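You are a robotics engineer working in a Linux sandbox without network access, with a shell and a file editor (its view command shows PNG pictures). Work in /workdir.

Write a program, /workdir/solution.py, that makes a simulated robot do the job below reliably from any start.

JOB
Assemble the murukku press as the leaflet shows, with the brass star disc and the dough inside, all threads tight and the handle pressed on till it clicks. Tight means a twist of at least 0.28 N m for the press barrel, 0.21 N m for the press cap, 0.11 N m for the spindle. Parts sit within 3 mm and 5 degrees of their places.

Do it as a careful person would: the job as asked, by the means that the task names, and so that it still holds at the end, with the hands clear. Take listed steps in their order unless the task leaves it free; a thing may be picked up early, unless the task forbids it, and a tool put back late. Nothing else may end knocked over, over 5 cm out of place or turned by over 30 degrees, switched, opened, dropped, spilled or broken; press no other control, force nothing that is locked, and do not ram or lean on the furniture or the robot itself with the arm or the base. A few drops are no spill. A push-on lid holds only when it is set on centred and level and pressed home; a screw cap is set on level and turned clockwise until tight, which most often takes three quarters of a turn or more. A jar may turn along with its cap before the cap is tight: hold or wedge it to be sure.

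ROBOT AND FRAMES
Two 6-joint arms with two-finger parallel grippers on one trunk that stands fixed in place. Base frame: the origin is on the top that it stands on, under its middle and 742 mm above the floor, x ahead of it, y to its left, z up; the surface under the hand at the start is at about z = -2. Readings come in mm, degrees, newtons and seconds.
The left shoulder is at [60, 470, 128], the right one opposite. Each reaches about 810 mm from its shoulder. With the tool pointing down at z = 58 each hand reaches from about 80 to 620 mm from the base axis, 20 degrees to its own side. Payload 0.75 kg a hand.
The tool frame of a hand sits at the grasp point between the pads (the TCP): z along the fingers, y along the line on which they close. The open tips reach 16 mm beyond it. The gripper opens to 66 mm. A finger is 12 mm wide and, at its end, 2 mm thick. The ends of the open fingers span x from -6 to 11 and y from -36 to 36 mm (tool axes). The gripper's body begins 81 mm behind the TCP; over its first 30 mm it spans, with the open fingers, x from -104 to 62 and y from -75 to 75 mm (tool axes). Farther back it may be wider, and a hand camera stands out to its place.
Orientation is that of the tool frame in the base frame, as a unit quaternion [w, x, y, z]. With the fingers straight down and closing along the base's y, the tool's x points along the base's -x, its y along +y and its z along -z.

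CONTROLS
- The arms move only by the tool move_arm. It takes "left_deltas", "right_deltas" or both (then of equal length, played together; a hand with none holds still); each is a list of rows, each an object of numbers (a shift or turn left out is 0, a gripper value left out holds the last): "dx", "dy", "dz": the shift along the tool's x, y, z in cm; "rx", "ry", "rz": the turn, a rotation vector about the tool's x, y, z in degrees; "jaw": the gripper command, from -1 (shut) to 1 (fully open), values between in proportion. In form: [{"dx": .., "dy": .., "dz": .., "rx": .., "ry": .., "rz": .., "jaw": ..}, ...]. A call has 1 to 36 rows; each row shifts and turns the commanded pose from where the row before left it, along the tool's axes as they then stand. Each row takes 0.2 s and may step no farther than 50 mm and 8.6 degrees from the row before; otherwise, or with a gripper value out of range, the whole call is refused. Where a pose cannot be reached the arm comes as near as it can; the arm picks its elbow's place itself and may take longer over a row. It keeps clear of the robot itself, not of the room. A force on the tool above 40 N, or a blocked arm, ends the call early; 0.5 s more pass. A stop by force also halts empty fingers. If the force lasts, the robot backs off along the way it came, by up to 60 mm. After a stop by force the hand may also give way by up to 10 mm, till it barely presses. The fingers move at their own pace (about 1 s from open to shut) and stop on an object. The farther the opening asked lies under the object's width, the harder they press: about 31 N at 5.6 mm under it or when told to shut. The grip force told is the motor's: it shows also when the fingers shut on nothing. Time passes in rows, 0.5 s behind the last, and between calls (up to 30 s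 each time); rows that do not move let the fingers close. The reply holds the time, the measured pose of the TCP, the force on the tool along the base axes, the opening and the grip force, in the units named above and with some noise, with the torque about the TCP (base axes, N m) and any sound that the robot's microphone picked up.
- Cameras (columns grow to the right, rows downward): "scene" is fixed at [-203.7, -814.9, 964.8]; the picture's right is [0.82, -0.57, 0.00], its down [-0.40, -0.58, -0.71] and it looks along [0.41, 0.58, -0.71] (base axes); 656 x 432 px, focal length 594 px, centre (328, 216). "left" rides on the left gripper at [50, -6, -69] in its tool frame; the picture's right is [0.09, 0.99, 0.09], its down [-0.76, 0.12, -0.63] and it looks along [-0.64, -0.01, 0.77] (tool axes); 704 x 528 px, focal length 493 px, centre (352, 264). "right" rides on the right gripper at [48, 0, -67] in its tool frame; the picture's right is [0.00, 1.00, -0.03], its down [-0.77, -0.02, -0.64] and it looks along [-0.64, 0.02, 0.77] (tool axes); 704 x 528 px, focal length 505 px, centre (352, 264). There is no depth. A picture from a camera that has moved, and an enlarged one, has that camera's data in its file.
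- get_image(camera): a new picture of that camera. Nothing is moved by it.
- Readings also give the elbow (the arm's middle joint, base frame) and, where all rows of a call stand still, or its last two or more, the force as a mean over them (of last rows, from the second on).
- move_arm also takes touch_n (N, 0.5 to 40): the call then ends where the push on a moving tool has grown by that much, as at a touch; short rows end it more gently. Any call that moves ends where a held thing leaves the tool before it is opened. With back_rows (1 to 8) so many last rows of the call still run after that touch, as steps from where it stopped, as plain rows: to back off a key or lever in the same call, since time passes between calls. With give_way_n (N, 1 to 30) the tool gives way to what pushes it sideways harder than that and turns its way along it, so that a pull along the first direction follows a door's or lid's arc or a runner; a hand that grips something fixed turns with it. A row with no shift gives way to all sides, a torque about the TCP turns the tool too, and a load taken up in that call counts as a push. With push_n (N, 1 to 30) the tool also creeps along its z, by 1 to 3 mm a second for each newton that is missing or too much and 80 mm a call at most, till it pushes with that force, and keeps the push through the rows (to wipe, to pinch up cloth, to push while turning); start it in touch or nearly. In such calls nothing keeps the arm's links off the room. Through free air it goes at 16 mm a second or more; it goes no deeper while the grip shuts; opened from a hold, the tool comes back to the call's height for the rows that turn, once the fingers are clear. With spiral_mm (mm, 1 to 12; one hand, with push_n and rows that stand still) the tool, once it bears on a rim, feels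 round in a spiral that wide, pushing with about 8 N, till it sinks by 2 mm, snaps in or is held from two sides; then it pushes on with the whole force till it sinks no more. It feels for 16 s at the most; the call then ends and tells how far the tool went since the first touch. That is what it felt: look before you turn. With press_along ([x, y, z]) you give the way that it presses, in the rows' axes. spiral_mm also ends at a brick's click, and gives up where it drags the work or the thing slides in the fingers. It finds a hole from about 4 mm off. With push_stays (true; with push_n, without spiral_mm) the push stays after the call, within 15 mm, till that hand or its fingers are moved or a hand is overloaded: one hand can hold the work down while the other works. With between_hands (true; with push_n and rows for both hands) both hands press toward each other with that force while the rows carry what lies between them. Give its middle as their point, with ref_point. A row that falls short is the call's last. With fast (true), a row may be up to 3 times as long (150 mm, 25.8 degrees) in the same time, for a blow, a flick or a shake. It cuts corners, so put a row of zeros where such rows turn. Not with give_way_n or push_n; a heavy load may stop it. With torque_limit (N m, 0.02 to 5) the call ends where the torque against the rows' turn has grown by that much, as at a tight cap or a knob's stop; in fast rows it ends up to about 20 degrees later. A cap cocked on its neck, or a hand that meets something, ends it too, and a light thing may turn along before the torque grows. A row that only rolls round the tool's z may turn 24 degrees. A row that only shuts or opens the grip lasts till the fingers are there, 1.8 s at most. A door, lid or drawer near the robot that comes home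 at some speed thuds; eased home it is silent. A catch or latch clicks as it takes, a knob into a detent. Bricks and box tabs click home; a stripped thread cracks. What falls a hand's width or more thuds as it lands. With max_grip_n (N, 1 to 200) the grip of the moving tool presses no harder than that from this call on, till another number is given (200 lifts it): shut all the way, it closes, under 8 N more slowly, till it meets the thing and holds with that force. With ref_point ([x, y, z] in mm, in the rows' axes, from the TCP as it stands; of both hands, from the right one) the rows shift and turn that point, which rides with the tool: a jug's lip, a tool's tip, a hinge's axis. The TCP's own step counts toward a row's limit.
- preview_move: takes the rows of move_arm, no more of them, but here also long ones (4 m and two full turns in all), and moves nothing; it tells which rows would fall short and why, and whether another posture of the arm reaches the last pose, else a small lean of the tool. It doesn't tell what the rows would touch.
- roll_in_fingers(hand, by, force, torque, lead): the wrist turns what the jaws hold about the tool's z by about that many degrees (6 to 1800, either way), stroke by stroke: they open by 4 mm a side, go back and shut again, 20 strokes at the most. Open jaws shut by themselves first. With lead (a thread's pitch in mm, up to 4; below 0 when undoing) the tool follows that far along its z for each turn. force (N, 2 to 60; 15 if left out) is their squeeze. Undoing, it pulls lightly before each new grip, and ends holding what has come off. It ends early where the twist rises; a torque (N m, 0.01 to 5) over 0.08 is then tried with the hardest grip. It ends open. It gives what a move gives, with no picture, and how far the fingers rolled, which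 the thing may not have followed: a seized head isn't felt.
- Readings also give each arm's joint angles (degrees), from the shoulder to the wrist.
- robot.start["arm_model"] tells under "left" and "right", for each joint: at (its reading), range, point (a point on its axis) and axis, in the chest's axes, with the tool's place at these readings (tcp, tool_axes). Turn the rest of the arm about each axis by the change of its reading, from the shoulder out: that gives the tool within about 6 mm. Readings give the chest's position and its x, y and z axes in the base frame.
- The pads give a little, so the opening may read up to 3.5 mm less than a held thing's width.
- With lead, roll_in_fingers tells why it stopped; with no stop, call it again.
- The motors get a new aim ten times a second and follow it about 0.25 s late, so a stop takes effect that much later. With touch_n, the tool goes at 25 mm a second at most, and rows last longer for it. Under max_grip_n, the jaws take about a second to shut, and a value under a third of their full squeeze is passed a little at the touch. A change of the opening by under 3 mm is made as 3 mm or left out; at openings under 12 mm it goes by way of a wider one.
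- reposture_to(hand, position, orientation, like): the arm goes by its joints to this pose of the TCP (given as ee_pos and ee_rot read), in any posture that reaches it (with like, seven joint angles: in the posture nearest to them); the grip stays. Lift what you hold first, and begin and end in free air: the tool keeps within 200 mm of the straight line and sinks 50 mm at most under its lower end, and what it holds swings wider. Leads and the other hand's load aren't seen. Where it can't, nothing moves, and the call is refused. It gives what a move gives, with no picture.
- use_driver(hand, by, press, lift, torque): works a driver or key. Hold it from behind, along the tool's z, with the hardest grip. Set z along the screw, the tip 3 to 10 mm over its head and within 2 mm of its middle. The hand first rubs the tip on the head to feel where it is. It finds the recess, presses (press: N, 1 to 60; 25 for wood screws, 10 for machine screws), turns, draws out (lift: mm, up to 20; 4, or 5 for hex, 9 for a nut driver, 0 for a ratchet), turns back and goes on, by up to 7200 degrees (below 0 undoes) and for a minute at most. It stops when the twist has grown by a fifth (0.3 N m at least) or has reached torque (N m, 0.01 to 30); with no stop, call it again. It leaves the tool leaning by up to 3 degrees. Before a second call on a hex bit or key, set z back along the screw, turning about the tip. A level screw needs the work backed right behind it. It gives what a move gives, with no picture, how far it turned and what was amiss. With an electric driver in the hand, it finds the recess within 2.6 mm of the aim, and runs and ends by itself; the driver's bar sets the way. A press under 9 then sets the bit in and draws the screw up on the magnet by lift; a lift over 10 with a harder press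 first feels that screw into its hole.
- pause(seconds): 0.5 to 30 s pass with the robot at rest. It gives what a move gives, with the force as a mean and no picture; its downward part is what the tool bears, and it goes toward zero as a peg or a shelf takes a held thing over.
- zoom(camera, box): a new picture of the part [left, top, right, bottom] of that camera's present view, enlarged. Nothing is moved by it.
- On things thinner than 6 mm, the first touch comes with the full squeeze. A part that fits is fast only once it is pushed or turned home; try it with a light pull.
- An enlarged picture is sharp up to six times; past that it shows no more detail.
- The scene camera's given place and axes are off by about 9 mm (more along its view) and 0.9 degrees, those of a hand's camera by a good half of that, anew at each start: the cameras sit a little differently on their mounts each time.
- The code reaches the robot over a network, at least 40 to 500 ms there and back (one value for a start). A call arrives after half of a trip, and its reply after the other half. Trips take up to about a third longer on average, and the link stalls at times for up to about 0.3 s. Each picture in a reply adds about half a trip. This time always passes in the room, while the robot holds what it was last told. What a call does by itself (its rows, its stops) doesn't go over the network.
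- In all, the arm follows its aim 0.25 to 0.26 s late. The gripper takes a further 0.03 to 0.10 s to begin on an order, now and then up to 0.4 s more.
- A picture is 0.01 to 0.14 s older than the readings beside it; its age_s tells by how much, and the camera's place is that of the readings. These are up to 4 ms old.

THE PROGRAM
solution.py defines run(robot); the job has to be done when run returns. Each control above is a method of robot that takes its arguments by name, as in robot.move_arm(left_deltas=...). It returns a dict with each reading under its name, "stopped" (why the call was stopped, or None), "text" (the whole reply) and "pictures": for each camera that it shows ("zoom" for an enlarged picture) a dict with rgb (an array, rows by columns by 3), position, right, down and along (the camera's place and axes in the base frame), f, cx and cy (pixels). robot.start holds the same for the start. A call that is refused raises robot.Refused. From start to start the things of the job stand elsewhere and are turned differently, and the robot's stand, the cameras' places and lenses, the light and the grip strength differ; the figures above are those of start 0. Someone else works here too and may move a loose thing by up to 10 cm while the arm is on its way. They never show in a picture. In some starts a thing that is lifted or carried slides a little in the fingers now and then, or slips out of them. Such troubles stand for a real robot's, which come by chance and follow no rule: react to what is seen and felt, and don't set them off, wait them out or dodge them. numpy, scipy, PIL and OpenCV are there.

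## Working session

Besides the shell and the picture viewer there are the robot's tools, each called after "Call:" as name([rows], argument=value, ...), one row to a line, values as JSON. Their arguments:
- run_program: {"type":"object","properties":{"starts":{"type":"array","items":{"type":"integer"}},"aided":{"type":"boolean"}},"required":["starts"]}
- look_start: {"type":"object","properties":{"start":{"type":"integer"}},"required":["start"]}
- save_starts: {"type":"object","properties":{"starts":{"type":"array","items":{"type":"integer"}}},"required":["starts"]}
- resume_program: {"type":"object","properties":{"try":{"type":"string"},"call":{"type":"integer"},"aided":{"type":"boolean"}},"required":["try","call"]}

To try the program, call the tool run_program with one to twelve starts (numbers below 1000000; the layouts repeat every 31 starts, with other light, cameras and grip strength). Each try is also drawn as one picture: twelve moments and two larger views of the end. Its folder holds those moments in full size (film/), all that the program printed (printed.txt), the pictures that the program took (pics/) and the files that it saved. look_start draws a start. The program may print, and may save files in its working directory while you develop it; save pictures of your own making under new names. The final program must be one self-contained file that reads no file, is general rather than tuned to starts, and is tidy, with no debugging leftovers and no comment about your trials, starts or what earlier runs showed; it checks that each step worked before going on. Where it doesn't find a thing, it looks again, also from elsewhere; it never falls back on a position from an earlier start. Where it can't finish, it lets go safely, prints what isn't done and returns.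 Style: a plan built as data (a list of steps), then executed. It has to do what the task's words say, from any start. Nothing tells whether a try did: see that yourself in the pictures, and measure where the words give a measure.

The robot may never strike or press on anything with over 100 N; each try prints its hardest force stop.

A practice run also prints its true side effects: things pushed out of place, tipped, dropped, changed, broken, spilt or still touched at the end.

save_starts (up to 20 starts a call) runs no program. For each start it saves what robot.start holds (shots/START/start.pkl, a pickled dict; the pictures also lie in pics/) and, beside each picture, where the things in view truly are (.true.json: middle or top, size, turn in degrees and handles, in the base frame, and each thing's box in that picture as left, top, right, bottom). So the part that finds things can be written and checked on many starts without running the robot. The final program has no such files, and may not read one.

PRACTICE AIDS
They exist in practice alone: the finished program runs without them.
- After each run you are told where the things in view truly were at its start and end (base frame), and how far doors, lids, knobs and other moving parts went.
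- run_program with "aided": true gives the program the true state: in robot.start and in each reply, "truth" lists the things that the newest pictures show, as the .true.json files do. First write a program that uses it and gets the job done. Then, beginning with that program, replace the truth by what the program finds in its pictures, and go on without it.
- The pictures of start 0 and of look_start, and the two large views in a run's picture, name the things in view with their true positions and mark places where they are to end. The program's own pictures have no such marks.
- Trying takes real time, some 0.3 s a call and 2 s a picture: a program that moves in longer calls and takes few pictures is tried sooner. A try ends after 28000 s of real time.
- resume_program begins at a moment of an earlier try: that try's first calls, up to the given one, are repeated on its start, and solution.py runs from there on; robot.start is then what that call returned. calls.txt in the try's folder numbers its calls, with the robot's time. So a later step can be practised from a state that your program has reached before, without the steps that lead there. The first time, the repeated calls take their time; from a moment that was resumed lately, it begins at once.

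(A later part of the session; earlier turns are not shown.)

```bash
cd /workdir && cat src/g_rig.py
```

```text
# ------------------------------------------------ looking, carrying, grasping

# Views for the left hand, mirrored for the right: TCP, heading, lean ahead, lean aside.
SURVEY = [((270, 270, 230), 0, -15, 0), ((300, 380, 200), 0, -15, 0), ((340, 340, 200), -45, 0, 0),
          ((320, 390, 200), -90, 0, 0), ((340, 380, 200), -135, -15, 0), ((300, 300, 200), -135, -15, 0),
          ((340, 240, 190), -130, 0, -15), ((300, 130, 170), -95, 8, 15), ((230, 90, 200), -40, -10, -15),
          ((290, 240, 170), -10, 12, 20), ((310, 170, 200), 80, 0, 0)]
PARKED = ((280, 330, 210), -40)
CLEARANCE, BERTH = 15.0, 24.0       # kept above and beside the things on the way
TRAY_HEIGHT = 25.0
FARTHEST_VIEW = 380.0               # the leaflet stands behind the trays
NEAR = 270.0                        # parts as near as this to the camera are measured in passing
LANDMARKS = (CAP, BARREL, TRIPOD)   # the parts by which the press is best recognised
LEG_GRIP = Grip(42.0, 9.5, 22, [leg + 180 for leg in LEGS], behind=57.0, lean=35)
HOLDER = [radius * toward(a) + 33 * UP for radius in (8, 18) for a in range(0, 360, 30)]


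class Rig:
    """The two arms and what they know."""

    def __init__(self, robot):
        self.left, self.right = self.arms = [Arm(robot, "left"), Arm(robot, "right")]
        self.world = World(self.arms)
        self.room = None
        self.site = None
        self.working = self.right
        self.failed_grasps = []
        self.vacant = {}    # the poses from which parts have been taken, where they stood freely

    def mirrored(self, arm, at, heading, ahead=0, aside=0):
        side = 1 if arm is self.left else -1
        return pointing_down(np.multiply(at, (1, side, 1)), side * heading) @ pose(turn=(side * aside, -ahead, 0))

    def employ(self, arm):
        """Let this arm work next, with the other one out of its way."""
        if self.working not in (None, arm):
            self.travel(self.working, self.mirrored(self.working, *PARKED))
        self.working = arm
        return arm

    def travel(self, arm, target):
        """Go to target, or as near above it as is clear, rising and leaning no more than the way requires."""
        headroom = self.world.headroom(BERTH, floor=self.world.table + TRAY_HEIGHT)
        cloud, droop = arm.cloud, arm.load.grip.aside / 2 if arm.load else 0

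        def lowest_clear(T):
            return T[2, 3] + CLEARANCE + droop - headroom(apply(T, cloud))

        poses = [arm.tool] + arm.line_to(arm.eased(target), 25)
        heights = np.array([lowest_clear(arm.eased(at_height(T, lowest_clear(T)))) for T in poses])
        for end in (0, -1):
            heights[end] = max(heights[end], poses[end][2, 3])
        heights = np.minimum(np.maximum.accumulate(heights), np.maximum.accumulate(heights[::-1])[::-1])
        path = poses[:1]
        for T, height in zip(poses[1:] + poses[-1:], np.r_[np.maximum(heights[:-1], heights[1:]), heights[-1]]):
            climb = np.linspace(path[-1][2, 3], height, int(np.ceil(abs(height - path[-1][2, 3]) / 12 - 0.2)) + 1)
            path += [at_height(path[-1], z) for z in climb[1:]] + [at_height(T, height)]
        arm.follow([arm.eased(T) for T in path[1:]])

    def vantage(self, arm, part, T):
        """A pose near T and no lower, from which the camera sees the part past fingers and load."""
        placed, scale = self.world.current[part].pose, self.world.scale
        frame = arm.adopt(copy(arm.first_picture), arm.q)
        hidden = self.world.hider(frame, part)
        if arm.load:
            frame.block(apply(arm.tool, arm.load.cloud))

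        def merit(view):
            frame.camera = view @ arm.camera_mount
            points = part.outline(apply(inverse(placed), frame.eye) / scale, True)[0] * scale
            in_view = frame.shows(frame.project(apply(placed, points * (1.1, 1.1, 1))))
            detour = np.linalg.norm(view[:3, 3] - T[:3, 3]) + 0.3 * flat_distance(view[:3, 3], arm.tool[:3, 3])
            return np.mean(in_view & ~hidden(apply(placed, points))) - detour / 600

        ahead, aside = toward(heading_of(T)), toward(heading_of(T) + 90)
        views = [arm.eased(pose(y * aside - x * ahead + z * UP) @ T)
                 for x in range(-20, 81, 20) for y in range(-125, 126, 25) for z in (0, 35, 70)]
        return next((view for view in sorted(views, key=merit, reverse=True) if self.may_go(arm, view)), T)

    @staticmethod
    def may_go(arm, T):
        q = arm.joints_for(T)
        return q is not None and q[1] > BACKMOST and flat_distance(T[:3, 3], (0, 0)) > MAST_BERTH - 10

    def find(self, arm, part, T):
        """Look at the part from near T, and round about if it is not there; returns where it is."""
        world = self.world
        self.travel(arm, self.vantage(arm, part, T))
        if part in world.observe(arm.look(), [part], NEAR):
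            return world.current[part].at
        return self.search(arm, part, world.current[part].at)

    def search(self, arm, part, centre):
        """Look round a point for the part, or for the press that it belongs to; returns where it is."""
        world = self.world
        press = world.mounted if part in world.mounted else {}
        landmark = next((other for other in LANDMARKS if other in press and other is not part), None)
        tops = [world.top_of(other)[2] + FINGERTIP[2] + CLEARANCE + 10 for other in press]
        out, height = arm.outward(centre), max(arm.tool[2, 3], world.table + 170, *tops)
        self.travel(arm, at_height(arm.tool, height))
        places = [centre] + [centre + 110 * toward(out + a) for a in (90, -90, 180, 0)]
        for place, turn in product(places, (0, 70, -70)):
            view = arm.eased(at_height(pointing_down(place - 110 * toward(out + turn), out + turn), height))
            if self.may_go(arm, view) and view[0, 3] < FARTHEST_VIEW and tilt_of(view) > 155:
                self.travel(arm, view)
                seen = world.observe(arm.look(), [part, landmark], NEAR)
                if part in seen:
                    return world.current[part].at
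                if landmark in seen and flat_distance(world.current[landmark].at, centre) > 12:
                    return world.current[landmark].at
        raise Missing(f"the {part.name} is not to be seen")

    def easiest(self, arm, part, poses):
        """Of these tool poses at the part, an untried one with level jaws, room round the hand and little effort."""
        cloud = arm.cloud
        headrooms = {berth: self.world.headroom(berth, but=part) for berth in np.arange(CELL, BERTH + 1, CELL)}

        def cost(T):
            cramp = CELL * sum(room(apply(T, cloud)) < berth for berth, room in headrooms.items())
            tried = sum((T[:3, 1] @ failed[:3, 1]) ** 8 for failed in self.failed_grasps)
            return arm.effort(T) + cramp + 150 * abs(T[2, 1]) + 30 * tried

        best = min(poses, key=cost)
        if not arm.reaches(best):
            raise Failure(f"the {part.name} is out of the {arm.side} hand's reach")
        return best

    def grasp_pose(self, arm, part, grip):
        return self.easiest(arm, part, grip.tool_poses(self.world.current[part].pose, self.world.scale))

    def hover(self, arm, part, T):
        """Go above T, and make sure that the part is still there."""
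        self.travel(arm, T)
        if self.world.misses(arm.look(), part):
            if part in self.world.mounted:
                self.world.expect_press(self.world.current[part].at)
            raise Failure(f"the {part.name} has been moved")

    def reach_round(self, arm, part, grasp, within):
        """Bring the open fingers down round a part."""
        self.hover(arm, part, grasp)
        arm.settle(at_height(grasp, arm.tool[2, 3]), within=(1.5, 3.0, 1.2))
        arm.move(raised(grasp, 2), 6)
        arm.settle(grasp, within=within)
        if arm.tool[2, 3] > grasp[2, 3] + 4:
            raise Failure(f"the fingers do not get round the {part.name}")

    def close_on(self, arm, part, grip):
        if grip.force < 10:
            arm.set_opening(self.world.scale * grip.width - 2.5, grip.force)
        arm.set_opening(0, grip.force)
        if not grip.fits(arm.opening, self.world.scale):
            raise Failure(f"the fingers have missed the {part.name}")

    def arm_for(self, part, grip):
        """The nearest arm that can take the part to the press; the left one gets there only leaning."""
        arms = self.arms if grip.lean else [self.right]
        return min(arms, key=lambda arm: flat_distance(arm.shoulder, self.world.current[part].at))

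    def locate(self, part, grip):
        """Look at the part from above until it is where it was last seen; returns the arm that can take it."""
        world = self.world
        if part in world.mounted:
            world.current[part].slack = ASKEW
        for _ in range(4):
            believed, top = world.current[part], world.top_of(part)
            arm, at = self.employ(self.arm_for(part, grip)), believed.at
            arm.set_opening(grip.opening(world.scale))
            T = pointing_down(top, arm.outward(top)) if believed.toppled else self.grasp_pose(arm, part, grip)
            if flat_distance(self.find(arm, part, at_height(T, top[2] + FINGERTIP[2] + CLEARANCE + 10)), at) < 6:
                break
        return arm

    def take(self, arm, part, grip):
        """Grasp a part that has been located, and lift it."""
        world, placement = self.world, self.world.current[part]
        grasp = self.grasp_pose(arm, part, grip)
        if part not in world.mounted and world.headroom(CELL, but=part)(apply(grasp, arm.cloud)) < -20:
            raise Failure(f"there is no room for the hand round the {part.name}")
        self.failed_grasps.append(grasp)
        self.reach_round(arm, part, grasp, (0.7, min(1.2, part.height / 3), 0.6))
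        if grip.sink:
            arm.dip(FINGERTIP, arm.tool[2, 3] - grasp[2, 3] + grip.sink, 0)
        self.close_on(arm, part, grip)
        self.failed_grasps.clear()
        if part not in (DISC, SPINDLE, *world.mounted) and not placement.toppled:
            self.vacant.setdefault(part, placement.pose)
        world.forget(part)
        arm.load = Load(part, grip, world.scale, inverse(arm.tool) @ placement.pose)
        arm.move(raised(arm.tool, 25), 12)

    def pick(self, part, grip):
        """Take the part, after standing it up if it has toppled; returns the arm that holds it."""
        world = self.world
        for _ in range(3):
            arm = self.locate(part, grip)
            if not world.current[part].toppled:
                self.take(arm, part, grip)
                return arm
            lying = world.current[part].pose
            aslant = [replace(grip, lean=lean, behind=-lean / 15) for lean in (50, -50, -65)]
            self.take(arm, part, min(aslant, key=lambda option: min(
                map(arm.effort, option.tool_poses(lying, world.scale))) - option.lean / 10))
            self.put_aside(arm)
        raise Failure(f"the {part.name} does not stay standing")

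    def release(self, arm, grip):
        """Open the fingers; if they jam in a bore, open them higher up."""
        opening = grip.opening(self.world.scale)
        if arm.load:
            placed = arm.tool @ arm.load.pose
            self.world.expect(arm.load.part, placed, placed[2, 3] - self.world.table, LOOSE)
            arm.load = None
        for _ in range(4):
            arm.set_opening(opening)
            if arm.opening > opening - 3:
                break
            arm.set_opening(arm.opening - 3, grip.force)
            arm.lift(4)
        arm.relax()

    def put_down(self, arm, placed):
        """Set the load down at this pose; one that could topple is measured and levelled first."""
        load = arm.load
        self.travel(arm, placed @ inverse(load.pose))
        if load.part.lying:
            arm.look()
        T = placed @ inverse(load.pose)
        arm.move(raised(T, 7 if load.part.lying else 3), 6)
        if load.part.lying:
            arm.settle(T, load.foot, (3.0, 2.0, 1.0), above=5.0)
        arm.dip(load.foot, arm.tool[2, 3] - T[2, 3], 0)
        self.release(arm, load.grip)

    def put_aside(self, arm):
        """Stand the load where it or another part has stood."""
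        load = arm.load
        if load.part.lying or load.part not in self.vacant:
            places = [place @ spun(a) for place in self.vacant.values() for a in range(0, 360, 15)
                      if flat_distance(place[:3, 3], self.site) > 130]
        else:
            places = [self.vacant[load.part]]
        self.put_down(arm, self.easiest(arm, load.part, [place @ inverse(load.pose) for place in places]) @ load.pose)

    def recover(self):
        """After a failure: stop pressing, and note a load that has slipped out."""
        arm, world = self.working, self.world
        arm.relax()
        load = arm.load
        if load and not load.grip.fits(arm.opening, world.scale):
            arm.load = None
            world.expect_dropped(load.part, apply(arm.tool, load.foot))

    def inspect(self, part, height, axis, turns=(0,)):
        """Look at a part that should now top the press at this height; returns how much higher it is."""
        world = self.world
        world.mounted[part] = height
        world.expect_press(axis)
        for turn in turns:
            self.look_at_press(self.right, part, turn)
        return world.current[part].at[2] - world.table - world.scale * height

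    def look_at_press(self, arm, part, turn=0):
        """Look at a part of the press, and follow the press if someone has moved it."""
        world = self.world
        self.employ(arm)
        for _ in range(3):
            top = max((world.top_of(other) for other in world.mounted), key=lambda point: point[2]) + CLEARANCE * UP
            believed, heading = world.current[part].at, arm.outward(top) + turn
            T = arm.load.tool_for(top, heading) if arm.load else pointing_down(top + (FINGERTIP[2] + 10) * UP, heading)
            found = self.find(arm, part, T)
            if flat_distance(found, believed) < 12:
                return
            world.expect_press(found)
        raise Failure("the press does not stay in its place")

    def press_strayed(self):
        return flat_distance(self.world.current[TRIPOD].at, self.site) > 20

    def draw_press_back(self):
        """If someone has moved the press from its site, slide it back by a leg."""
        world = self.world
        for _ in range(4):
            if not self.press_strayed():
                return
            if self.working.load:
                self.put_aside(self.working)
            arm = self.employ(self.right)
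            arm.set_opening(FULL_OPENING)
            stand = world.current[TRIPOD].at
            out = arm.outward(stand)
            found = self.find(arm, TRIPOD, pointing_down(stand - 110 * toward(out) + 130 * UP, out))
            if flat_distance(found, stand) < 12:
                grasps = LEG_GRIP.tool_poses(world.current[TRIPOD].pose, world.scale)
                grasp = min(grasps, key=lambda T: abs(wrapped(heading_of(T) - 100)))
                arm.set_opening(LEG_GRIP.opening(world.scale))
                self.reach_round(arm, TRIPOD, grasp, (1.5, 1.5, 1.5))
                self.close_on(arm, TRIPOD, LEG_GRIP)
                start = arm.tool
                with suppress(Stopped):
                    arm.move(pose((self.site - found) * (1, 1, 0)) @ start, 5, touching=True)
                found = found + (arm.tool - start)[:3, 3]
                self.release(arm, LEG_GRIP)
            world.expect_press(found)
            self.look_at_press(arm, list(world.mounted)[-1])
        raise Failure("the press does not come back to its site")
```

```bash
cd /workdir && cat src/h_steps.py src/i_plan.py
```

```text
# --------------------------------------------------------------------- steps

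GRIPS = {
    TRIPOD: Grip(68.5, 7.2, 11, tuple(a for a in range(0, 360, 15) if 20 < a % 120 < 100),
                 ahead=3.2, aside=32.5, lean=20),
    DISC: Grip(1.3, 55.0, 12, ahead=5.5, lean=13, sink=3.0),
    BARREL: Grip(63.0, 56.0, 12, lean=20),
    DOUGH: Grip(43.0, 43.0, 12, lean=27, force=4.0, give=11.0),
    PISTON: Grip(11.0, 17.8, 8),
    CAP: Grip(16.0, 27.9, 20, range(30, 360, 60), ahead=0.5),
    SPINDLE: Grip(71.0, 23.6, 20, ahead=0.5),
    HANDLE: Grip(3.0, 21.4, 20, range(0, 360, 180), ahead=3.2),
}
FEELING = np.array([(x, y, 0) for x, y in product(np.arange(-3.5, 3.6, 0.25), repeat=2)])  # where a mouth may be


@dataclass(frozen=True)
class Joint:
    """How a part goes onto the press; heights are above the table, at scale 1."""
    part: Part
    base: Part          # the part on or in whose mouth it is set
    entry: float        # it has found the mouth once it has sunk this far
    off_centre: float   # or if it rests this near the mouth's middle
    depth: float        # how far it is lowered before it is let go
    loose: float        # its height once it is let go
    home: float         # its height in the finished press
    play: float = 2.0   # how far it may seem to be from these heights
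    lean: float = 5.0   # how far it may seem to lean
    tries: int = 10     # how often the mouth is felt for before it is looked at anew
    turn: float = 0.0   # how far it is screwed in before it is let go
    pitch: float = 0.0
    tight: float = 0.0  # N m


def find_parts(rig):
    """Find all parts, and calibrate the arms on them."""
    world = rig.world

    def missing():
        return [part for part in PARTS if part not in world.current]

    overview = []
    for arm in rig.arms:
        rig.employ(arm)
        for view in SURVEY:
            arm.move(rig.mirrored(arm, *view))
            overview.append(arm.look())
        arm.mount = fit_camera_mount(overview[-len(SURVEY):], arm.mount, arm.opening)
        for picture in overview[-len(SURVEY):]:
            world.observe(arm.adopt(picture, picture.q), missing())
    for picture in overview:
        picture.camera = nudged(picture.arm.camera_at(picture.q)[0], picture.slack)
        world.observe(picture, missing())
    for arm in rig.arms:
        for part in missing():
            with suppress(Failure):
                rig.search(rig.employ(arm), part, rig.mirrored(arm, *SURVEY[0])[:3, 3])
    if missing():
        raise Failure("not to be seen: " + ", ".join(part.name for part in missing()))
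    world.fixtures = world.current[SPINDLE].at + HOLDER
    rig.room = table_room(world, overview)


def stand_tripod(rig, joints):
    """Stand the tripod where the arms reach the joints with ease."""
    world = rig.world
    reaches = []
    for joint in joints:
        grip, seat = GRIPS[joint.part], pose((0, 0, world.table + world.scale * (joint.loose + joint.depth)))
        arm = rig.left if grip.lean else rig.right
        reaches.append((arm, arm.reach_with(grip.tool_poses(seat @ spun(-grip.headings[0]), world.scale)[0])))
    arm = rig.working if rig.working.load else rig.pick(TRIPOD, GRIPS[TRIPOD])
    site = best_site(world, rig.room, reaches)
    site = min((site @ spun(a) for a in (0, 120, 240)), key=lambda T: arm.effort(T @ inverse(arm.load.pose)))
    rig.site = site[:3, 3]
    rig.put_down(arm, site)
    rig.inspect(TRIPOD, 0.0, rig.site)
    if flat_distance(world.current[TRIPOD].at, rig.site) > 8 or tilt_of(world.current[TRIPOD].pose) > 2:
        raise Failure("the tripod does not stand where it should")


def likeliest_shift(misses):
    """How far from where it was seen a mouth most likely is, given the shifts at which it was missed."""
    chance = np.exp(-np.linalg.norm(FEELING, axis=1))
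    for miss in misses:
        chance *= 1 - 0.85 * np.exp(-np.linalg.norm((FEELING - miss)[:, :2], axis=1) ** 4)
    return FEELING[chance.argmax()]


def offer(rig, arm, joint):
    """Bring the load to the mouth of its base, and feel it in."""
    world, load = rig.world, arm.load
    rig.look_at_press(arm, joint.base)
    if rig.press_strayed():
        raise Failure("the press has been moved")
    mouth, depth, landings = world.top_of(joint.base), world.scale * joint.depth, []

    def aimed(shift=0):
        return load.tool_for(mouth + shift, arm.outward(mouth) + joint.turn / 2)

    def offset():
        return apply(arm.tool, load.foot) - mouth

    def mouth_seen():
        return world.top_of(joint.base) + world.drift(arm.look(), joint.base)

    rig.hover(arm, joint.base, aimed())
    for _ in range(joint.tries):
        shift = likeliest_shift(landings)
        for _ in range(3):
            arm.move(raised(aimed(shift), 8), 5)
            arm.settle(aimed(shift), load.foot, (0.6, 2.0, 0.8), above=6.0)
            believed, mouth = offset(), mouth_seen()
            if np.linalg.norm(offset() - believed) < 1:
                break
        if load.doubtful:
            raise Failure(f"the {joint.part.name} sits askew in the fingers")
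        arm.dip(load.foot, offset()[2] + min(depth, joint.entry + 2), 2.0 if depth else 0.0)
        if joint.off_centre:
            mouth = mouth_seen()
        landings.append(offset())
        rim = max(0, np.median(landings, axis=0)[2] - 0.8)
        if joint.turn:
            arm.roll(joint.turn, 15)
            mouth = mouth_seen()
        if offset()[2] < rim - joint.entry or np.hypot(*offset()[:2]) < joint.off_centre:
            if depth > 20:
                arm.move(raised(aimed(shift), 12 - depth), 3)
            if joint.depth > joint.entry + 2:
                arm.move(raised(aimed(shift), -depth), 3, touching=True)
            return
        arm.roll(-joint.turn, 15)
        arm.lift(4 - offset()[2])
    load.doubtful |= joint.tries > 1
    raise Failure(f"the {joint.part.name} does not find its place on the {joint.base.name}")


def sits_right(rig, joint, turns):
    """Whether the part is seen to sit on its base, with the camera turned by these angles."""
    world, mouth = rig.world, rig.world.top_of(joint.base)
    try:
        proud = rig.inspect(joint.part, joint.loose, mouth, turns)
    except Missing:
        world.expect_dropped(joint.part, mouth)
        return False
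    level = tilt_of(world.current[joint.part].pose) < joint.lean
    return level and max(joint.home - joint.loose, -8) - joint.play < proud < joint.play + 1


def set_on(rig, joint):
    """Take a part from where it lies, set it on the press and let go."""
    world, part, grip = rig.world, joint.part, GRIPS[joint.part]
    at_press = part in world.current and flat_distance(world.current[part].at, world.current[joint.base].at) < 35
    if at_press and sits_right(rig, joint, (50, 0)):
        return
    rig.draw_press_back()
    if rig.working.load and rig.working.load.doubtful:
        rig.put_aside(rig.working)
    if not rig.working.load:
        arm = rig.arm_for(part, grip)
        seen_by = [sighting.picture.arm for sighting in world.current[joint.base].sightings]
        if arm not in seen_by and part not in world.mounted:
            rig.look_at_press(arm, joint.base)
        rig.pick(part, grip)
    offer(rig, rig.working, joint)
    rig.release(rig.working, grip)
    if not sits_right(rig, joint, (0, 50) if joint.turn else (0,)):
        raise Failure(f"the {part.name} does not sit right")


def turn_to_stop(arm, tight, friction):
    """Turn clockwise as far as the wrist goes and the grip holds; returns whether the twist is well over tight."""
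    step, gripped = 28, arm.opening
    while arm.rolled + step < ROLL_RANGE and arm.opening > gripped - 1.2:
        arm.roll(step, 15)
        twist = arm.twist() - friction
        if twist > 1.3 * tight and (twist > 1.3 * tight + 0.1 or arm.twist(0.6) - friction > 1.3 * tight):
            return True
        step = 7 if twist > 0.7 * tight else 28
    return False


def screw_home(rig, joint):
    """Screw a part on, stroke by stroke, until it is tight."""
    world, part, arm = rig.world, joint.part, rig.employ(rig.right)
    grip = replace(GRIPS[part], ahead=0.5, lean=0.0)
    if not world.current[part].sightings:
        rig.inspect(part, world.mounted[part], world.current[part].at, (0, 50))
    rig.draw_press_back()
    axis, yaw = world.current[part].at, world.current[part].yaw
    height, home = axis[2], world.table + world.scale * joint.home

    def placed():
        return pose((*axis[:2], height), (0, 0, yaw))

    def wound_back():
        """The grasp that leaves the wrist the longest stroke, and the wrist's turn in it."""
        grasps = grip.tool_poses(placed(), world.scale)
        turns = [(T, arm.handedness * q[5]) for T in grasps if (q := arm.joints_for(T)) is not None]
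        if not turns:
            raise Failure("the press is out of reach")
        return min(turns, key=lambda option: (option[1] + ROLL_RANGE - 6) % 360)

    arm.set_opening(grip.opening(world.scale))
    rig.reach_round(arm, part, wound_back()[0], (0.8, 1.2, 0.8))
    arm.roll(-3, 3)
    arm.roll(3, 3)
    friction = max(0.0, arm.twist(0.6))
    world.expect_press(axis)
    for _ in range(int(1.5 * max(0, height - home) / joint.pitch) + 3):
        rig.close_on(arm, part, grip)
        start, first, free = arm.rolled, arm.tool[:3, 3], arm.aim - arm.drive * arm.lag
        arm.command([free + share * arm.pressing(5.0) for share in (0.5, 1)])
        tight = turn_to_stop(arm, joint.tight, friction)
        axis, yaw = (first + arm.tool[:3, 3]) / 2, heading_of(arm.tool) - grip.headings[0]
        height = max(home, height - joint.pitch * (arm.rolled - start) / 360)
        world.mounted[part] = (height - world.table) / world.scale
        arm.relax()
        rig.release(arm, grip)
        if tight:
            break
        axis = world.between_fingers(arm.look(), part, placed())
        grasp, turn = wound_back()
        arm.roll(turn - arm.rolled, 20)
        arm.settle(grasp, within=(1.2, 1.5, 1.0))
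    proud = rig.inspect(part, joint.home, axis)
    if not tight or proud > joint.play:
        raise Failure(f"the {part.name} is not screwed home")


def press_home(rig, joint):
    """Press on the middle of a part with the shut fingers, harder and harder until it clicks."""
    world, part, arm = rig.world, joint.part, rig.employ(rig.right)
    if not world.current[part].sightings:
        rig.look_at_press(arm, part)
    top = world.top_of(part)
    T = arm.eased(pointing_down(top, arm.outward(top)) @ pose(-FINGERTIP))
    arm.set_opening(0)
    for forces in ((8, 12, 16, 20), (10, 28), (10, 38)):
        if arm.clicked:
            break
        rig.hover(arm, part, T)
        arm.move(raised(T, 5), 5)
        arm.settle(T, within=(0.8, 1.5, 0.8), above=3.0)
        arm.dip(FINGERTIP, arm.tool[2, 3] - T[2, 3] + 1, 3.0)
        with suppress(Stopped):
            for force in forces:
                upright = arm.joints_for(at_height(T, arm.tool[2, 3]), arm.q)
                arm.command([upright - arm.sag + arm.pressing(force) - arm.lag * ELBOW] * 3)
                if arm.clicked:
                    break
        arm.relax()
    rig.travel(arm, T)
    arm.set_opening(FULL_OPENING)
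    proud = rig.inspect(part, joint.home, top)
    if not arm.clicked or proud > joint.play:
        raise Failure(f"the {part.name} has not clicked home")


def clear_hands(rig):
    rig.employ(None)


# ---------------------------------------------------------------------- plan

DISC_JOINT = Joint(DISC, TRIPOD, entry=2, off_centre=2.0, depth=0, loose=65.25, home=65.25, play=3.5)
BARREL_JOINT = Joint(BARREL, TRIPOD, entry=0.6, off_centre=1.0, depth=2, loose=75.5, home=68.3, play=2.5,
                     pitch=2.0, tight=0.28)
DOUGH_JOINT = Joint(DOUGH, BARREL, entry=6, off_centre=0, depth=35, loose=68.1, home=68.1, play=14.0, lean=20.0)
PISTON_JOINT = Joint(PISTON, BARREL, entry=4, off_centre=0, depth=24, loose=128.0, home=128.0, play=4.0)
CAP_JOINT = Joint(CAP, BARREL, entry=2, off_centre=1.5, depth=0.5, loose=153.0, home=147.5, tries=1,
                  pitch=2.0, tight=0.21)
SPINDLE_JOINT = Joint(SPINDLE, CAP, entry=2.5, off_centre=0, depth=3.5, loose=170.5, home=150.3, play=3.0,
                      turn=310, pitch=5.0, tight=0.11)
HANDLE_JOINT = Joint(HANDLE, SPINDLE, entry=3, off_centre=0, depth=9, loose=236.5, home=235.3, play=4.0, lean=8.0)

PLAN = [
    ("find the parts", find_parts),
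    ("stand the tripod within reach", stand_tripod, (BARREL_JOINT, HANDLE_JOINT)),
    ("lay the star disc into the ring", set_on, DISC_JOINT),
    ("set the barrel into the ring", set_on, BARREL_JOINT),
    ("screw the barrel tight", screw_home, BARREL_JOINT),
    ("put the dough into the barrel", set_on, DOUGH_JOINT),
    ("lay the piston on the dough", set_on, PISTON_JOINT),
    ("set the cap on the barrel", set_on, CAP_JOINT),
    ("screw the cap tight", screw_home, CAP_JOINT),
    ("set the spindle into the cap", set_on, SPINDLE_JOINT),
    ("screw the spindle tight", screw_home, SPINDLE_JOINT),
    ("set the handle on the spindle", set_on, HANDLE_JOINT),
    ("press the handle on till it clicks", press_home, HANDLE_JOINT),
    ("take the hands clear", clear_hands),
]
ATTEMPTS = 8


def carry_out(robot, rig, name, action, *arguments):
    """Try a step until its own check passes; returns whether it did."""
    for _ in range(ATTEMPTS):
        try:
            action(rig, *arguments)
            return True
        except (Failure, robot.Refused) as trouble:
            print(f"{name}: {trouble}")
        with suppress(Failure, robot.Refused):
            rig.recover()
    return False


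def give_up(robot, rig):
    """Put back what is held, and take the hands clear."""
    arm = rig.working
    with suppress(Failure, robot.Refused):
        if arm.load:
            rig.put_aside(arm)
    with suppress(Failure, robot.Refused):
        arm.set_opening(FULL_OPENING)
        clear_hands(rig)


def run(robot):
    rig = Rig(robot)
    for number, step in enumerate(PLAN):
        if not carry_out(robot, rig, *step):
            give_up(robot, rig)
            print("Not done: " + "; ".join(name for name, *_ in PLAN[number:]))
            return
    print("The press is assembled.")
```

```bash
cd /workdir && cat src/d_arm.py
```

```text
# ---------------------------------------------------------------------- arms

JOINTS = [0, 1, 3, 4, 5, 6]                                     # the readings that are real joints
FRICTION_LAG = np.array([0.10, 0.9, 0.45, 0.15, 0.25, 0.15])    # how far each joint trails its aim
JERK = np.array([0.03, 0.08, 0.06, 0.25, 0.3, 0.15])            # how far each joint may miss a small step
STIFFNESS = np.array([0.75, 4.6, 4.0, 1.36, 0.65, 0.24])        # N m per degree
SHOULDER, ELBOW, ROLL = np.eye(6)[[1, 2, 5]]
ROLL_RANGE = 171.0
BACKMOST = -30.0    # with the shoulder farther back, the elbow swings out behind the arm's foot
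SPAN = 535.0    # from shoulder to wrist; beyond it the joints' friction reads as a force near the robot's limit
# Expected size of an arm's errors: joint offsets, base shift and tilt, camera shift and turn.
ERROR_SPREAD = np.array([1.5, 0.5, 0.6, 3, 3, 3, 5, 5, 2, 0.25, 0.25, 0.3, 0.2, 0.3, 0.2, 0.2, 0.2])


@dataclass(frozen=True)
class Grip:
    """How a part is held; lengths on the part are at scale 1."""
    level: float                            # height of the fingers' ends on the part
    width: float
    spare: float                            # how much wider the fingers open round it
    headings: tuple = range(0, 360, 15)     # those that suit the part's shape
    ahead: float = 2.5                      # place of the part's axis along the tool's x
    aside: float = 0.0                      # how far beside its axis the part is taken
    behind: float = 0.0                     # and how far short of it
    lean: float = 0.0                       # how far the fingers point ahead, for more reach
    sink: float = 0.0                       # how much lower the fingers go, unless they touch down
    force: float = 200.0
    give: float = 3.5                       # how much narrower it may read when it is squeezed

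    def opening(self, scale):
        return min(FULL_OPENING, scale * self.width + self.spare)

    def fits(self, opening, scale):
        return scale * self.width - self.give < opening < 1.15 * scale * self.width + 1

    def tool_poses(self, placed, scale):
        hand = pose(turn=(0, -self.lean, 0)) @ pose((-self.ahead, 0, -FINGERTIP[2]))
        point = scale * np.array([-self.behind, self.aside, self.level])
        return [placed @ spun(heading) @ pointing_down(point, facing) @ hand
                for heading in self.headings for facing in ((0, 180) if self.aside else (0,))]


@dataclass(eq=False)
class Load:
    """A part in the fingers."""
    part: Part
    grip: Grip
    scale: float
    pose: np.ndarray        # in the tool frame
    doubtful: bool = False  # whether it may sit otherwise than that

    @property
    def foot(self):
        return self.pose[:3, 3]

    @property
    def cloud(self):
        return apply(self.pose, self.scale * self.part.cloud)

    def shape(self, opening):
        """What the part looks like between fingers this far apart."""
        if self.part is DOUGH:
            across, squash = self.pose[1, :3], 1 - opening / (self.scale * self.grip.width)
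            return replace(DOUGH, warp=np.eye(3) - np.clip(squash, 0, 0.3) * np.outer(across, across))
        return AS_HELD.get(self.part, self.part)

    def tool_for(self, at, heading):
        """The tool pose that holds the part upright at this point."""
        T = inverse(self.pose)
        return pose(at) @ spun(heading - heading_of(T)) @ T


class Arm:
    """One arm: its calibrated kinematics, and moves that make up for its soft joints."""

    def __init__(self, robot, side):
        self.robot, self.side = robot, side
        model = robot.start["arm_model"][side]
        chest = np.array(robot.start["chest position"], float)
        self.home = np.array(model["at"], float)[JOINTS]
        self.limits = np.array(model["range"], float)[JOINTS]
        self.hinges = np.array(model["point"], float)[JOINTS] + chest
        self.axes = unit(np.array(model["axis"], float)[JOINTS])
        self.home_pose = pose_from_axes(model["tcp"] + chest, model["tool_axes"])
        self.shoulder = self.hinges[1]
        self.wrist = apply(inverse(self.home_pose), self.hinges[4])
        self.handedness = np.sign(self.axes[5] @ self.home_pose[:3, 2])
        self.errors = np.zeros(len(ERROR_SPREAD))
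        self.aim = self.home.copy()     # the joint angles last commanded
        self.commanded = self.home_pose
        self.sag = np.zeros(6)          # how far each joint rests beside its aim
        self.lag = FRICTION_LAG.copy()
        self.stuck = np.zeros(6, bool)
        self.drive = np.zeros(6)        # the way that each joint was last driven
        self.load = None
        self.clicked = False
        self.take_readings(robot.start)
        self.first_picture = Picture(robot.start["pictures"][side])
        self.mount = inverse(self.tool) @ self.first_picture.camera

    # kinematics

    def chain(self, q):
        """Tool pose, hinge axes and hinge points at the joint angles q."""
        T, axes, hinges = np.eye(4), [], []
        for axis, hinge, angle in zip(self.axes, self.hinges, q - self.home):
            axes.append(T[:3, :3] @ axis)
            hinges.append(apply(T, hinge))
            turn = pose(turn=axis * angle)
            turn[:3, 3] = hinge - turn[:3, :3] @ hinge
            T = T @ turn
        return T @ self.home_pose, np.array(axes), np.array(hinges)

    def true_chain(self, q):
        """The same for readings q, corrected by the calibration."""
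        foot = self.hinges[0]
        base = pose(foot + self.errors[6:9], (*self.errors[9:11], 0)) @ pose(-foot)
        T, axes, hinges = self.chain(q + self.errors[:6])
        return base @ T, axes @ base[:3, :3].T, apply(base, hinges)

    @property
    def tool(self):
        return self.true_chain(self.q)[0]

    @property
    def rolled(self):
        """How far the wrist stands turned clockwise, seen from above."""
        return self.handedness * self.q[5]

    @property
    def cloud(self):
        """Points on the hand and its load, in the tool frame."""
        return np.concatenate([hand_cloud(self.opening)] + ([self.load.cloud] if self.load else []))

    @property
    def camera_mount(self):
        return pose(FINGERTIP + self.errors[11:14], self.errors[14:17]) @ pose(-FINGERTIP) @ self.mount

    def camera_at(self, q):
        """The camera's pose, and how it is nudged by each of the arm's errors."""
        tool, axes, hinges = self.true_chain(q)
        camera = tool @ self.camera_mount
        eye, tool_axes = camera[:3, 3], tool[:3, :3].T
        return camera, np.hstack([
            hinge_steps(axes, hinges, eye), slide_steps(np.eye(3)), hinge_steps(np.eye(3)[:2], hinges[0], eye),
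            slide_steps(tool_axes), hinge_steps(tool_axes, apply(tool, FINGERTIP), eye)])

    def span(self, T):
        return np.linalg.norm(apply(T, self.wrist) - self.shoulder)

    def eased(self, target):
        """The target, leaned about the fingertips as far as the arm needs to reach it with ease."""
        axis = toward(self.outward(target[:3, 3]) - 90)
        for lean in range(45):
            T = nudged(target @ pose(FINGERTIP), np.r_[0, 0, 0, lean * axis]) @ pose(-FINGERTIP)
            if self.span(T) < SPAN or tilt_of(T) < 135:
                break
        return T

    def joints_for(self, target, q=None):
        """Readings at which the tool truly is at target; None if it is out of reach."""
        if q is None:
            out = self.outward(target[:3, 3])
            q = np.array([out * self.axes[0][2], 15, 80, 0, 85, self.handedness * wrapped(out - heading_of(target))])
        for _ in range(25):
            T, axes, hinges = self.true_chain(q)
            miss = difference(target, T)
            if abs(miss).max() < 1e-3:
                inside = np.all(q > self.limits[:, 0] + (2, 2, 12, 2, 2, 2)) and np.all(q < self.limits[:, 1] - 1.5)
                return q if inside else None
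            step = np.linalg.lstsq(hinge_steps(axes, hinges, T[:3, 3]), miss, rcond=None)[0]
            q = q + step * min(1, 20 / abs(step).max())
        return None

    def reaches(self, target):
        return self.joints_for(target) is not None

    def reach_with(self, T):
        """How far from the shoulder the origin may lie for this tool pose, which heads along x."""
        ahead, _, height = apply(T, self.wrist)
        return np.sqrt(SPAN ** 2 - (height - self.shoulder[2]) ** 2) - ahead

    def effort(self, T):
        """How awkward a tool pose is, by stretching or folding the arm and by straightening or turning the wrist."""
        q = self.joints_for(T)
        if q is None or abs(q[5]) > ROLL_RANGE - 20 or tilt_of(T) < 110:
            return np.inf
        stretch, fold, straight = np.maximum(0, [self.span(T) + 15 - SPAN, BACKMOST + 18 - q[1], 20 - q[4]])
        return stretch / 2 + fold / 2 + 2 * straight + abs(q[5] - self.q[5]) / 50 + abs(q[5]) / 40

    def outward(self, point):
        """The heading at which the wrist is unrolled above this point."""
        return bearing(point - self.shoulder)

    # readings

    def take_readings(self, reply):
        self.reply = reply
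        w, x, y, z = self.reading("ee_rot")
        told = pose(self.reading("ee_pos"), Rotation.from_quat([x, y, z, w]).as_rotvec(degrees=True))
        q = self.reading("joint angles")[JOINTS]
        T, axes, hinges = self.chain(q)
        trust = np.array([0.5, 0.5, 0.5, 0.8, 0.8, 0.8])
        rows = np.r_[hinge_steps(axes, hinges, T[:3, 3]) * trust[:, None], np.eye(6)]
        self.q = q + np.linalg.lstsq(rows, np.r_[difference(told, T) * trust, np.zeros(6)], rcond=None)[0]
        self.opening = float(self.reading("opening"))
        self.clicked |= bool(re.search(r"heard:.*(snap|click)", reply["text"]))
        return reply

    def reading(self, name):
        return np.array(self.reply[f"{self.side}_{name}"], float)

    # moves

    def send(self, rows, **options):
        self.take_readings(self.robot.move_arm(**{f"{self.side}_deltas": rows}, **options))
        if self.reply["stopped"]:
            self.aim, self.commanded, self.drive = self.q.copy(), self.chain(self.q)[0], np.zeros(6)
            raise Stopped(self.reply["stopped"])

    def command(self, aims):
        """Send the joints these aims, one after the other."""
        rows = []
        for aim in aims:
            goal = self.chain(aim)[0]
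            step = difference(inverse(self.commanded) @ goal, np.eye(4))
            count = int(max(np.linalg.norm(step[:3]) / 48, np.linalg.norm(step[3:]) / 8.4)) + 1
            for left in range(count, 0, -1):
                rows.append(self.row(difference(inverse(self.commanded) @ goal, np.eye(4)) / left))
        self.aim = aims[-1]
        for first in range(0, len(rows), 36):
            self.send(rows[first:first + 36])

    def row(self, step):
        """A row for this step in the tool's axes, rounded as the robot rounds it."""
        values = np.round(np.r_[step[:3] / 10, step[3:]], 2)
        self.commanded = self.commanded @ pose(values[:3] * 10, values[3:])
        return dict(zip(("dx", "dy", "dz", "rx", "ry", "rz"), map(float, values)))

    def follow(self, poses, touching=False):
        """Take the tool through the poses, each joint's aim leading it by its friction lag."""
        path = [self.q]
        for T in poses:
            path.append(self.joints_for(T, path[-1]))
            if path[-1] is None:
                raise Failure(f"the {self.side} hand cannot reach {np.round(T[:3, 3])}")
        aims = []
        for last, q in zip(path, path[1:]):
            self.drive = np.clip(self.drive + (q - last) / 0.1, -1, 1)
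            count = int(abs(q[2] - last[2]) / np.interp(q[2], (50, 80), (3, 10))) + 1
            aims.extend(np.linspace(last, q, count + 1)[1:] - self.sag + self.drive * self.lag)
        self.command(aims)
        if not touching:
            self.learn(0.8 * np.clip(path[-1] - self.q, -3, 3))

    def learn(self, short):
        """From now on lead the joints by so much more, as long as they keep their direction."""
        lag = np.clip(self.lag + 0.5 * short * self.drive, 0.6 * FRICTION_LAG, 1.6 * FRICTION_LAG)
        self.sag -= short - (lag - self.lag) * self.drive
        self.lag = lag

    def line_to(self, target, pace):
        """Poses along a straight move, pace mm apart, with the wrist rolling within its range."""
        start = self.tool
        goal = self.joints_for(target)
        if goal is None:
            raise Failure(f"the {self.side} hand cannot reach {np.round(target[:3, 3])}")
        roll = self.handedness * (goal[5] - self.q[5])
        step = difference(target @ spun(-roll), start)
        count = int(max(np.linalg.norm(step[:3]) / pace, np.linalg.norm(step[3:] + roll * start[:3, 2]) / 7)) + 1
        shares = np.cumsum(np.r_[0.4, np.ones(count - 1), 0.4, 0.2])
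        return [nudged(start, share * step) @ spun(share * roll) for share in shares / shares[-1]]

    def move(self, target, pace=30.0, touching=False):
        self.follow(self.line_to(target, pace), touching)

    def settle(self, target, point=FINGERTIP, within=(0.5, 1.0, 0.8), above=0.0):
        """Bring a point of the tool to its place, within (sideways mm, height mm, degrees).

        With above, it stays that much higher, where the shoulder alone would swing it to its place.
        """
        care = 1 / np.array([within[0], within[0], within[1], within[2], within[2], 2.0])
        held_up = 0
        for attempt in range(25):
            T, axes, hinges = self.true_chain(self.q)
            rates = hinge_steps(axes, hinges, apply(T, point))
            beside_swing = np.diag(care)
            beside_swing[:2, 2] = -care[:2] * rates[:2, 1] / rates[2, 1]
            miss = beside_swing @ difference(target @ pose(point), T @ pose(point))
            miss[2] += care[2] * above
            if max(np.hypot(*miss[:2]), abs(miss[2]), np.hypot(*miss[3:5])) < max(1, attempt / 10):
                return
            held_up = held_up + 1 if miss[2] < -1 - 1.5 * care[2] else 0
            if held_up > 3 or np.any(abs(self.aim + self.sag - self.q) > 2 * FRICTION_LAG + 3 / STIFFNESS.clip(2)):
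                break
            self.jog(self.fewest_joints_step(beside_swing @ rates, miss))
        self.relax()

    def jog(self, step):
        """Move some joints a little; one that turns back first takes up its lag."""
        before, way = self.q, np.sign(step)
        drive = np.where(way, way, self.drive.clip(-0.7, 0.7))
        stride = np.where(self.stuck, way * np.maximum(abs(step) / 2, 0.2 * FRICTION_LAG), 0.8 * step)
        change = (drive - self.drive) * self.lag + stride
        self.drive = drive
        self.command([self.aim + change / 2, self.aim + change])
        self.stuck = (self.q - before) * way < np.minimum(0.06, abs(step) / 2)
        self.learn(0.7 * (self.aim - self.q + self.sag - drive * self.lag) * abs(way) * ~self.stuck)

    @staticmethod
    def fewest_joints_step(rates, miss):
        """A joint step that cancels miss; joints move in jerks, so it spares those it can."""
        jerk = np.square(rates * JERK).sum(0)
        best = np.inf, None
        for used in product((False, True), repeat=6):
            used = np.array(used)
            step = np.zeros(6)
            step[used] = np.linalg.lstsq(rates[:, used], miss, rcond=None)[0]
            left = np.square(rates @ step - miss).sum()
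            if left < max(0.6, 0.2 * miss @ miss):
                best = min(best, (left + jerk[used].sum(), step), key=lambda option: option[0])
        return best[1]

    def dip(self, point, depth, force):
        """Lower a point of the tool by the shoulder alone, the elbow braced against what it meets."""
        lever = flat_distance(apply(self.tool, point), self.shoulder)
        drive = SHOULDER + 0.5 * ELBOW
        braced = self.aim + (drive - self.drive) * self.lag
        self.drive = drive
        swing = depth / lever / RAD + force * lever / 1000 / STIFFNESS[1]
        self.command([(self.aim + braced) / 2,
                      *(braced + angle * SHOULDER for angle in np.linspace(0, swing, int(abs(swing) / 0.2) + 2))])

    def lift(self, height):
        """Raise the tool by at least this much, by the shoulder alone."""
        goal = self.tool[2, 3] + height
        self.relax()
        for _ in range(6):
            if self.tool[2, 3] < goal:
                self.jog(-0.7 * SHOULDER)

    def pressing(self, force):
        """How far the aims of shoulder and elbow have to lead for the tool to press down with force."""
        T, axes, hinges = self.true_chain(self.q)
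        torques = np.cross(axes, (T[:3, 3] - hinges) / 1000) @ (-force * UP)
        return (torques / STIFFNESS + np.sign(torques) * self.lag) * (SHOULDER + ELBOW)

    def relax(self):
        """Stop pressing on anything."""
        self.drive = np.zeros(6)
        self.command([self.q - self.sag] * 2)

    def roll(self, angle, pace):
        """Turn the wrist alone, clockwise as seen from above."""
        if not angle:
            return
        count = int(abs(angle) / pace) + 1
        rows = [self.row(np.r_[np.zeros(5), angle / count]) for _ in range(count)]
        self.aim = self.aim + self.handedness * count * rows[0]["rz"] * ROLL
        self.drive[5] = self.handedness * np.sign(angle)
        self.send(rows)

    def twist(self, seconds=0.0):
        """The wrist's clockwise torque, friction included; as a mean if it is given some time."""
        if seconds:
            self.take_readings(self.robot.pause(seconds=seconds))
        return -float(self.reading("ft_torque") @ self.chain(self.q)[0][:3, 2])

    def set_opening(self, opening, force=200.0):
        """Move the fingers, and wait until they are there or squeeze something."""
        jaw = float(np.clip(2 * opening / FULL_OPENING - 1, -1, 1))
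        for _ in range(5):
            with suppress(Stopped):
                self.send([{"jaw": jaw}, {"jaw": jaw}], max_grip_n=force)
            squeezing = self.opening > opening and self.reading("grip_force") > min(10, 0.7 * force)
            if squeezing or abs(self.opening - opening) < 3:
                return

    # the camera

    def look(self):
        """A new picture, in which the load is measured and masked out."""
        picture = self.adopt(Picture(self.robot.get_image(camera=self.side)["pictures"][self.side]), self.q)
        if self.load:
            self.measure_load(picture)
            picture.block(apply(self.tool, self.load.cloud))
        return picture

    def adopt(self, picture, q):
        """Give a picture the camera's pose at the readings q, and mask the fingers out."""
        picture.arm, picture.q, picture.slack = self, q.copy(), np.zeros(6)
        picture.camera, picture.blocked = self.camera_at(q)[0], np.zeros_like(picture.blocked)
        fingers = picture.camera @ inverse(self.mount)
        for side in (1, -1):
            picture.block(apply(fingers, np.r_[finger_section(self.opening, side, 0),
                                               finger_section(self.opening, side, 60)]))
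        return picture

    def measure_load(self, picture):
        """Refit the load's pose in the fingers."""
        load, spread = self.load, (2, 0.6, 2, 2, 2, 5)
        shape = load.shape(self.opening)
        camera, picture.camera = picture.camera, self.camera_mount
        fine = 0.7 * picture.pixels_per_mm(apply(load.pose, load.scale * shape.height * UP))
        best = fit_outline(picture, shape.outline, load.pose, load.scale, spread, [fine] * 4)
        for cant, swing, ahead, down in product((0, 8, -8), (0, 7, -7, 14, -14, 21, -21), (0, 5, -5), (0, 5, -5, 10)):
            slide = pose(FINGERTIP + (ahead, 0, down), (cant, swing, 0)) @ pose(-FINGERTIP)
            fit = fit_part(picture, shape, slide @ load.pose, load.scale, spread)
            to_beat = max(best.quality + 0.03 if best else 0, 0.78 if cant or swing else 0)
            if fit and fit.quality > to_beat:
                best = fit
            if best and best.quality > SURE_FIT:
                break
        picture.camera = camera
        load.doubtful = not best or best.quality < 0.68 - load.part.faint / 2
        if not load.doubtful:
            load.pose = best.pose
```

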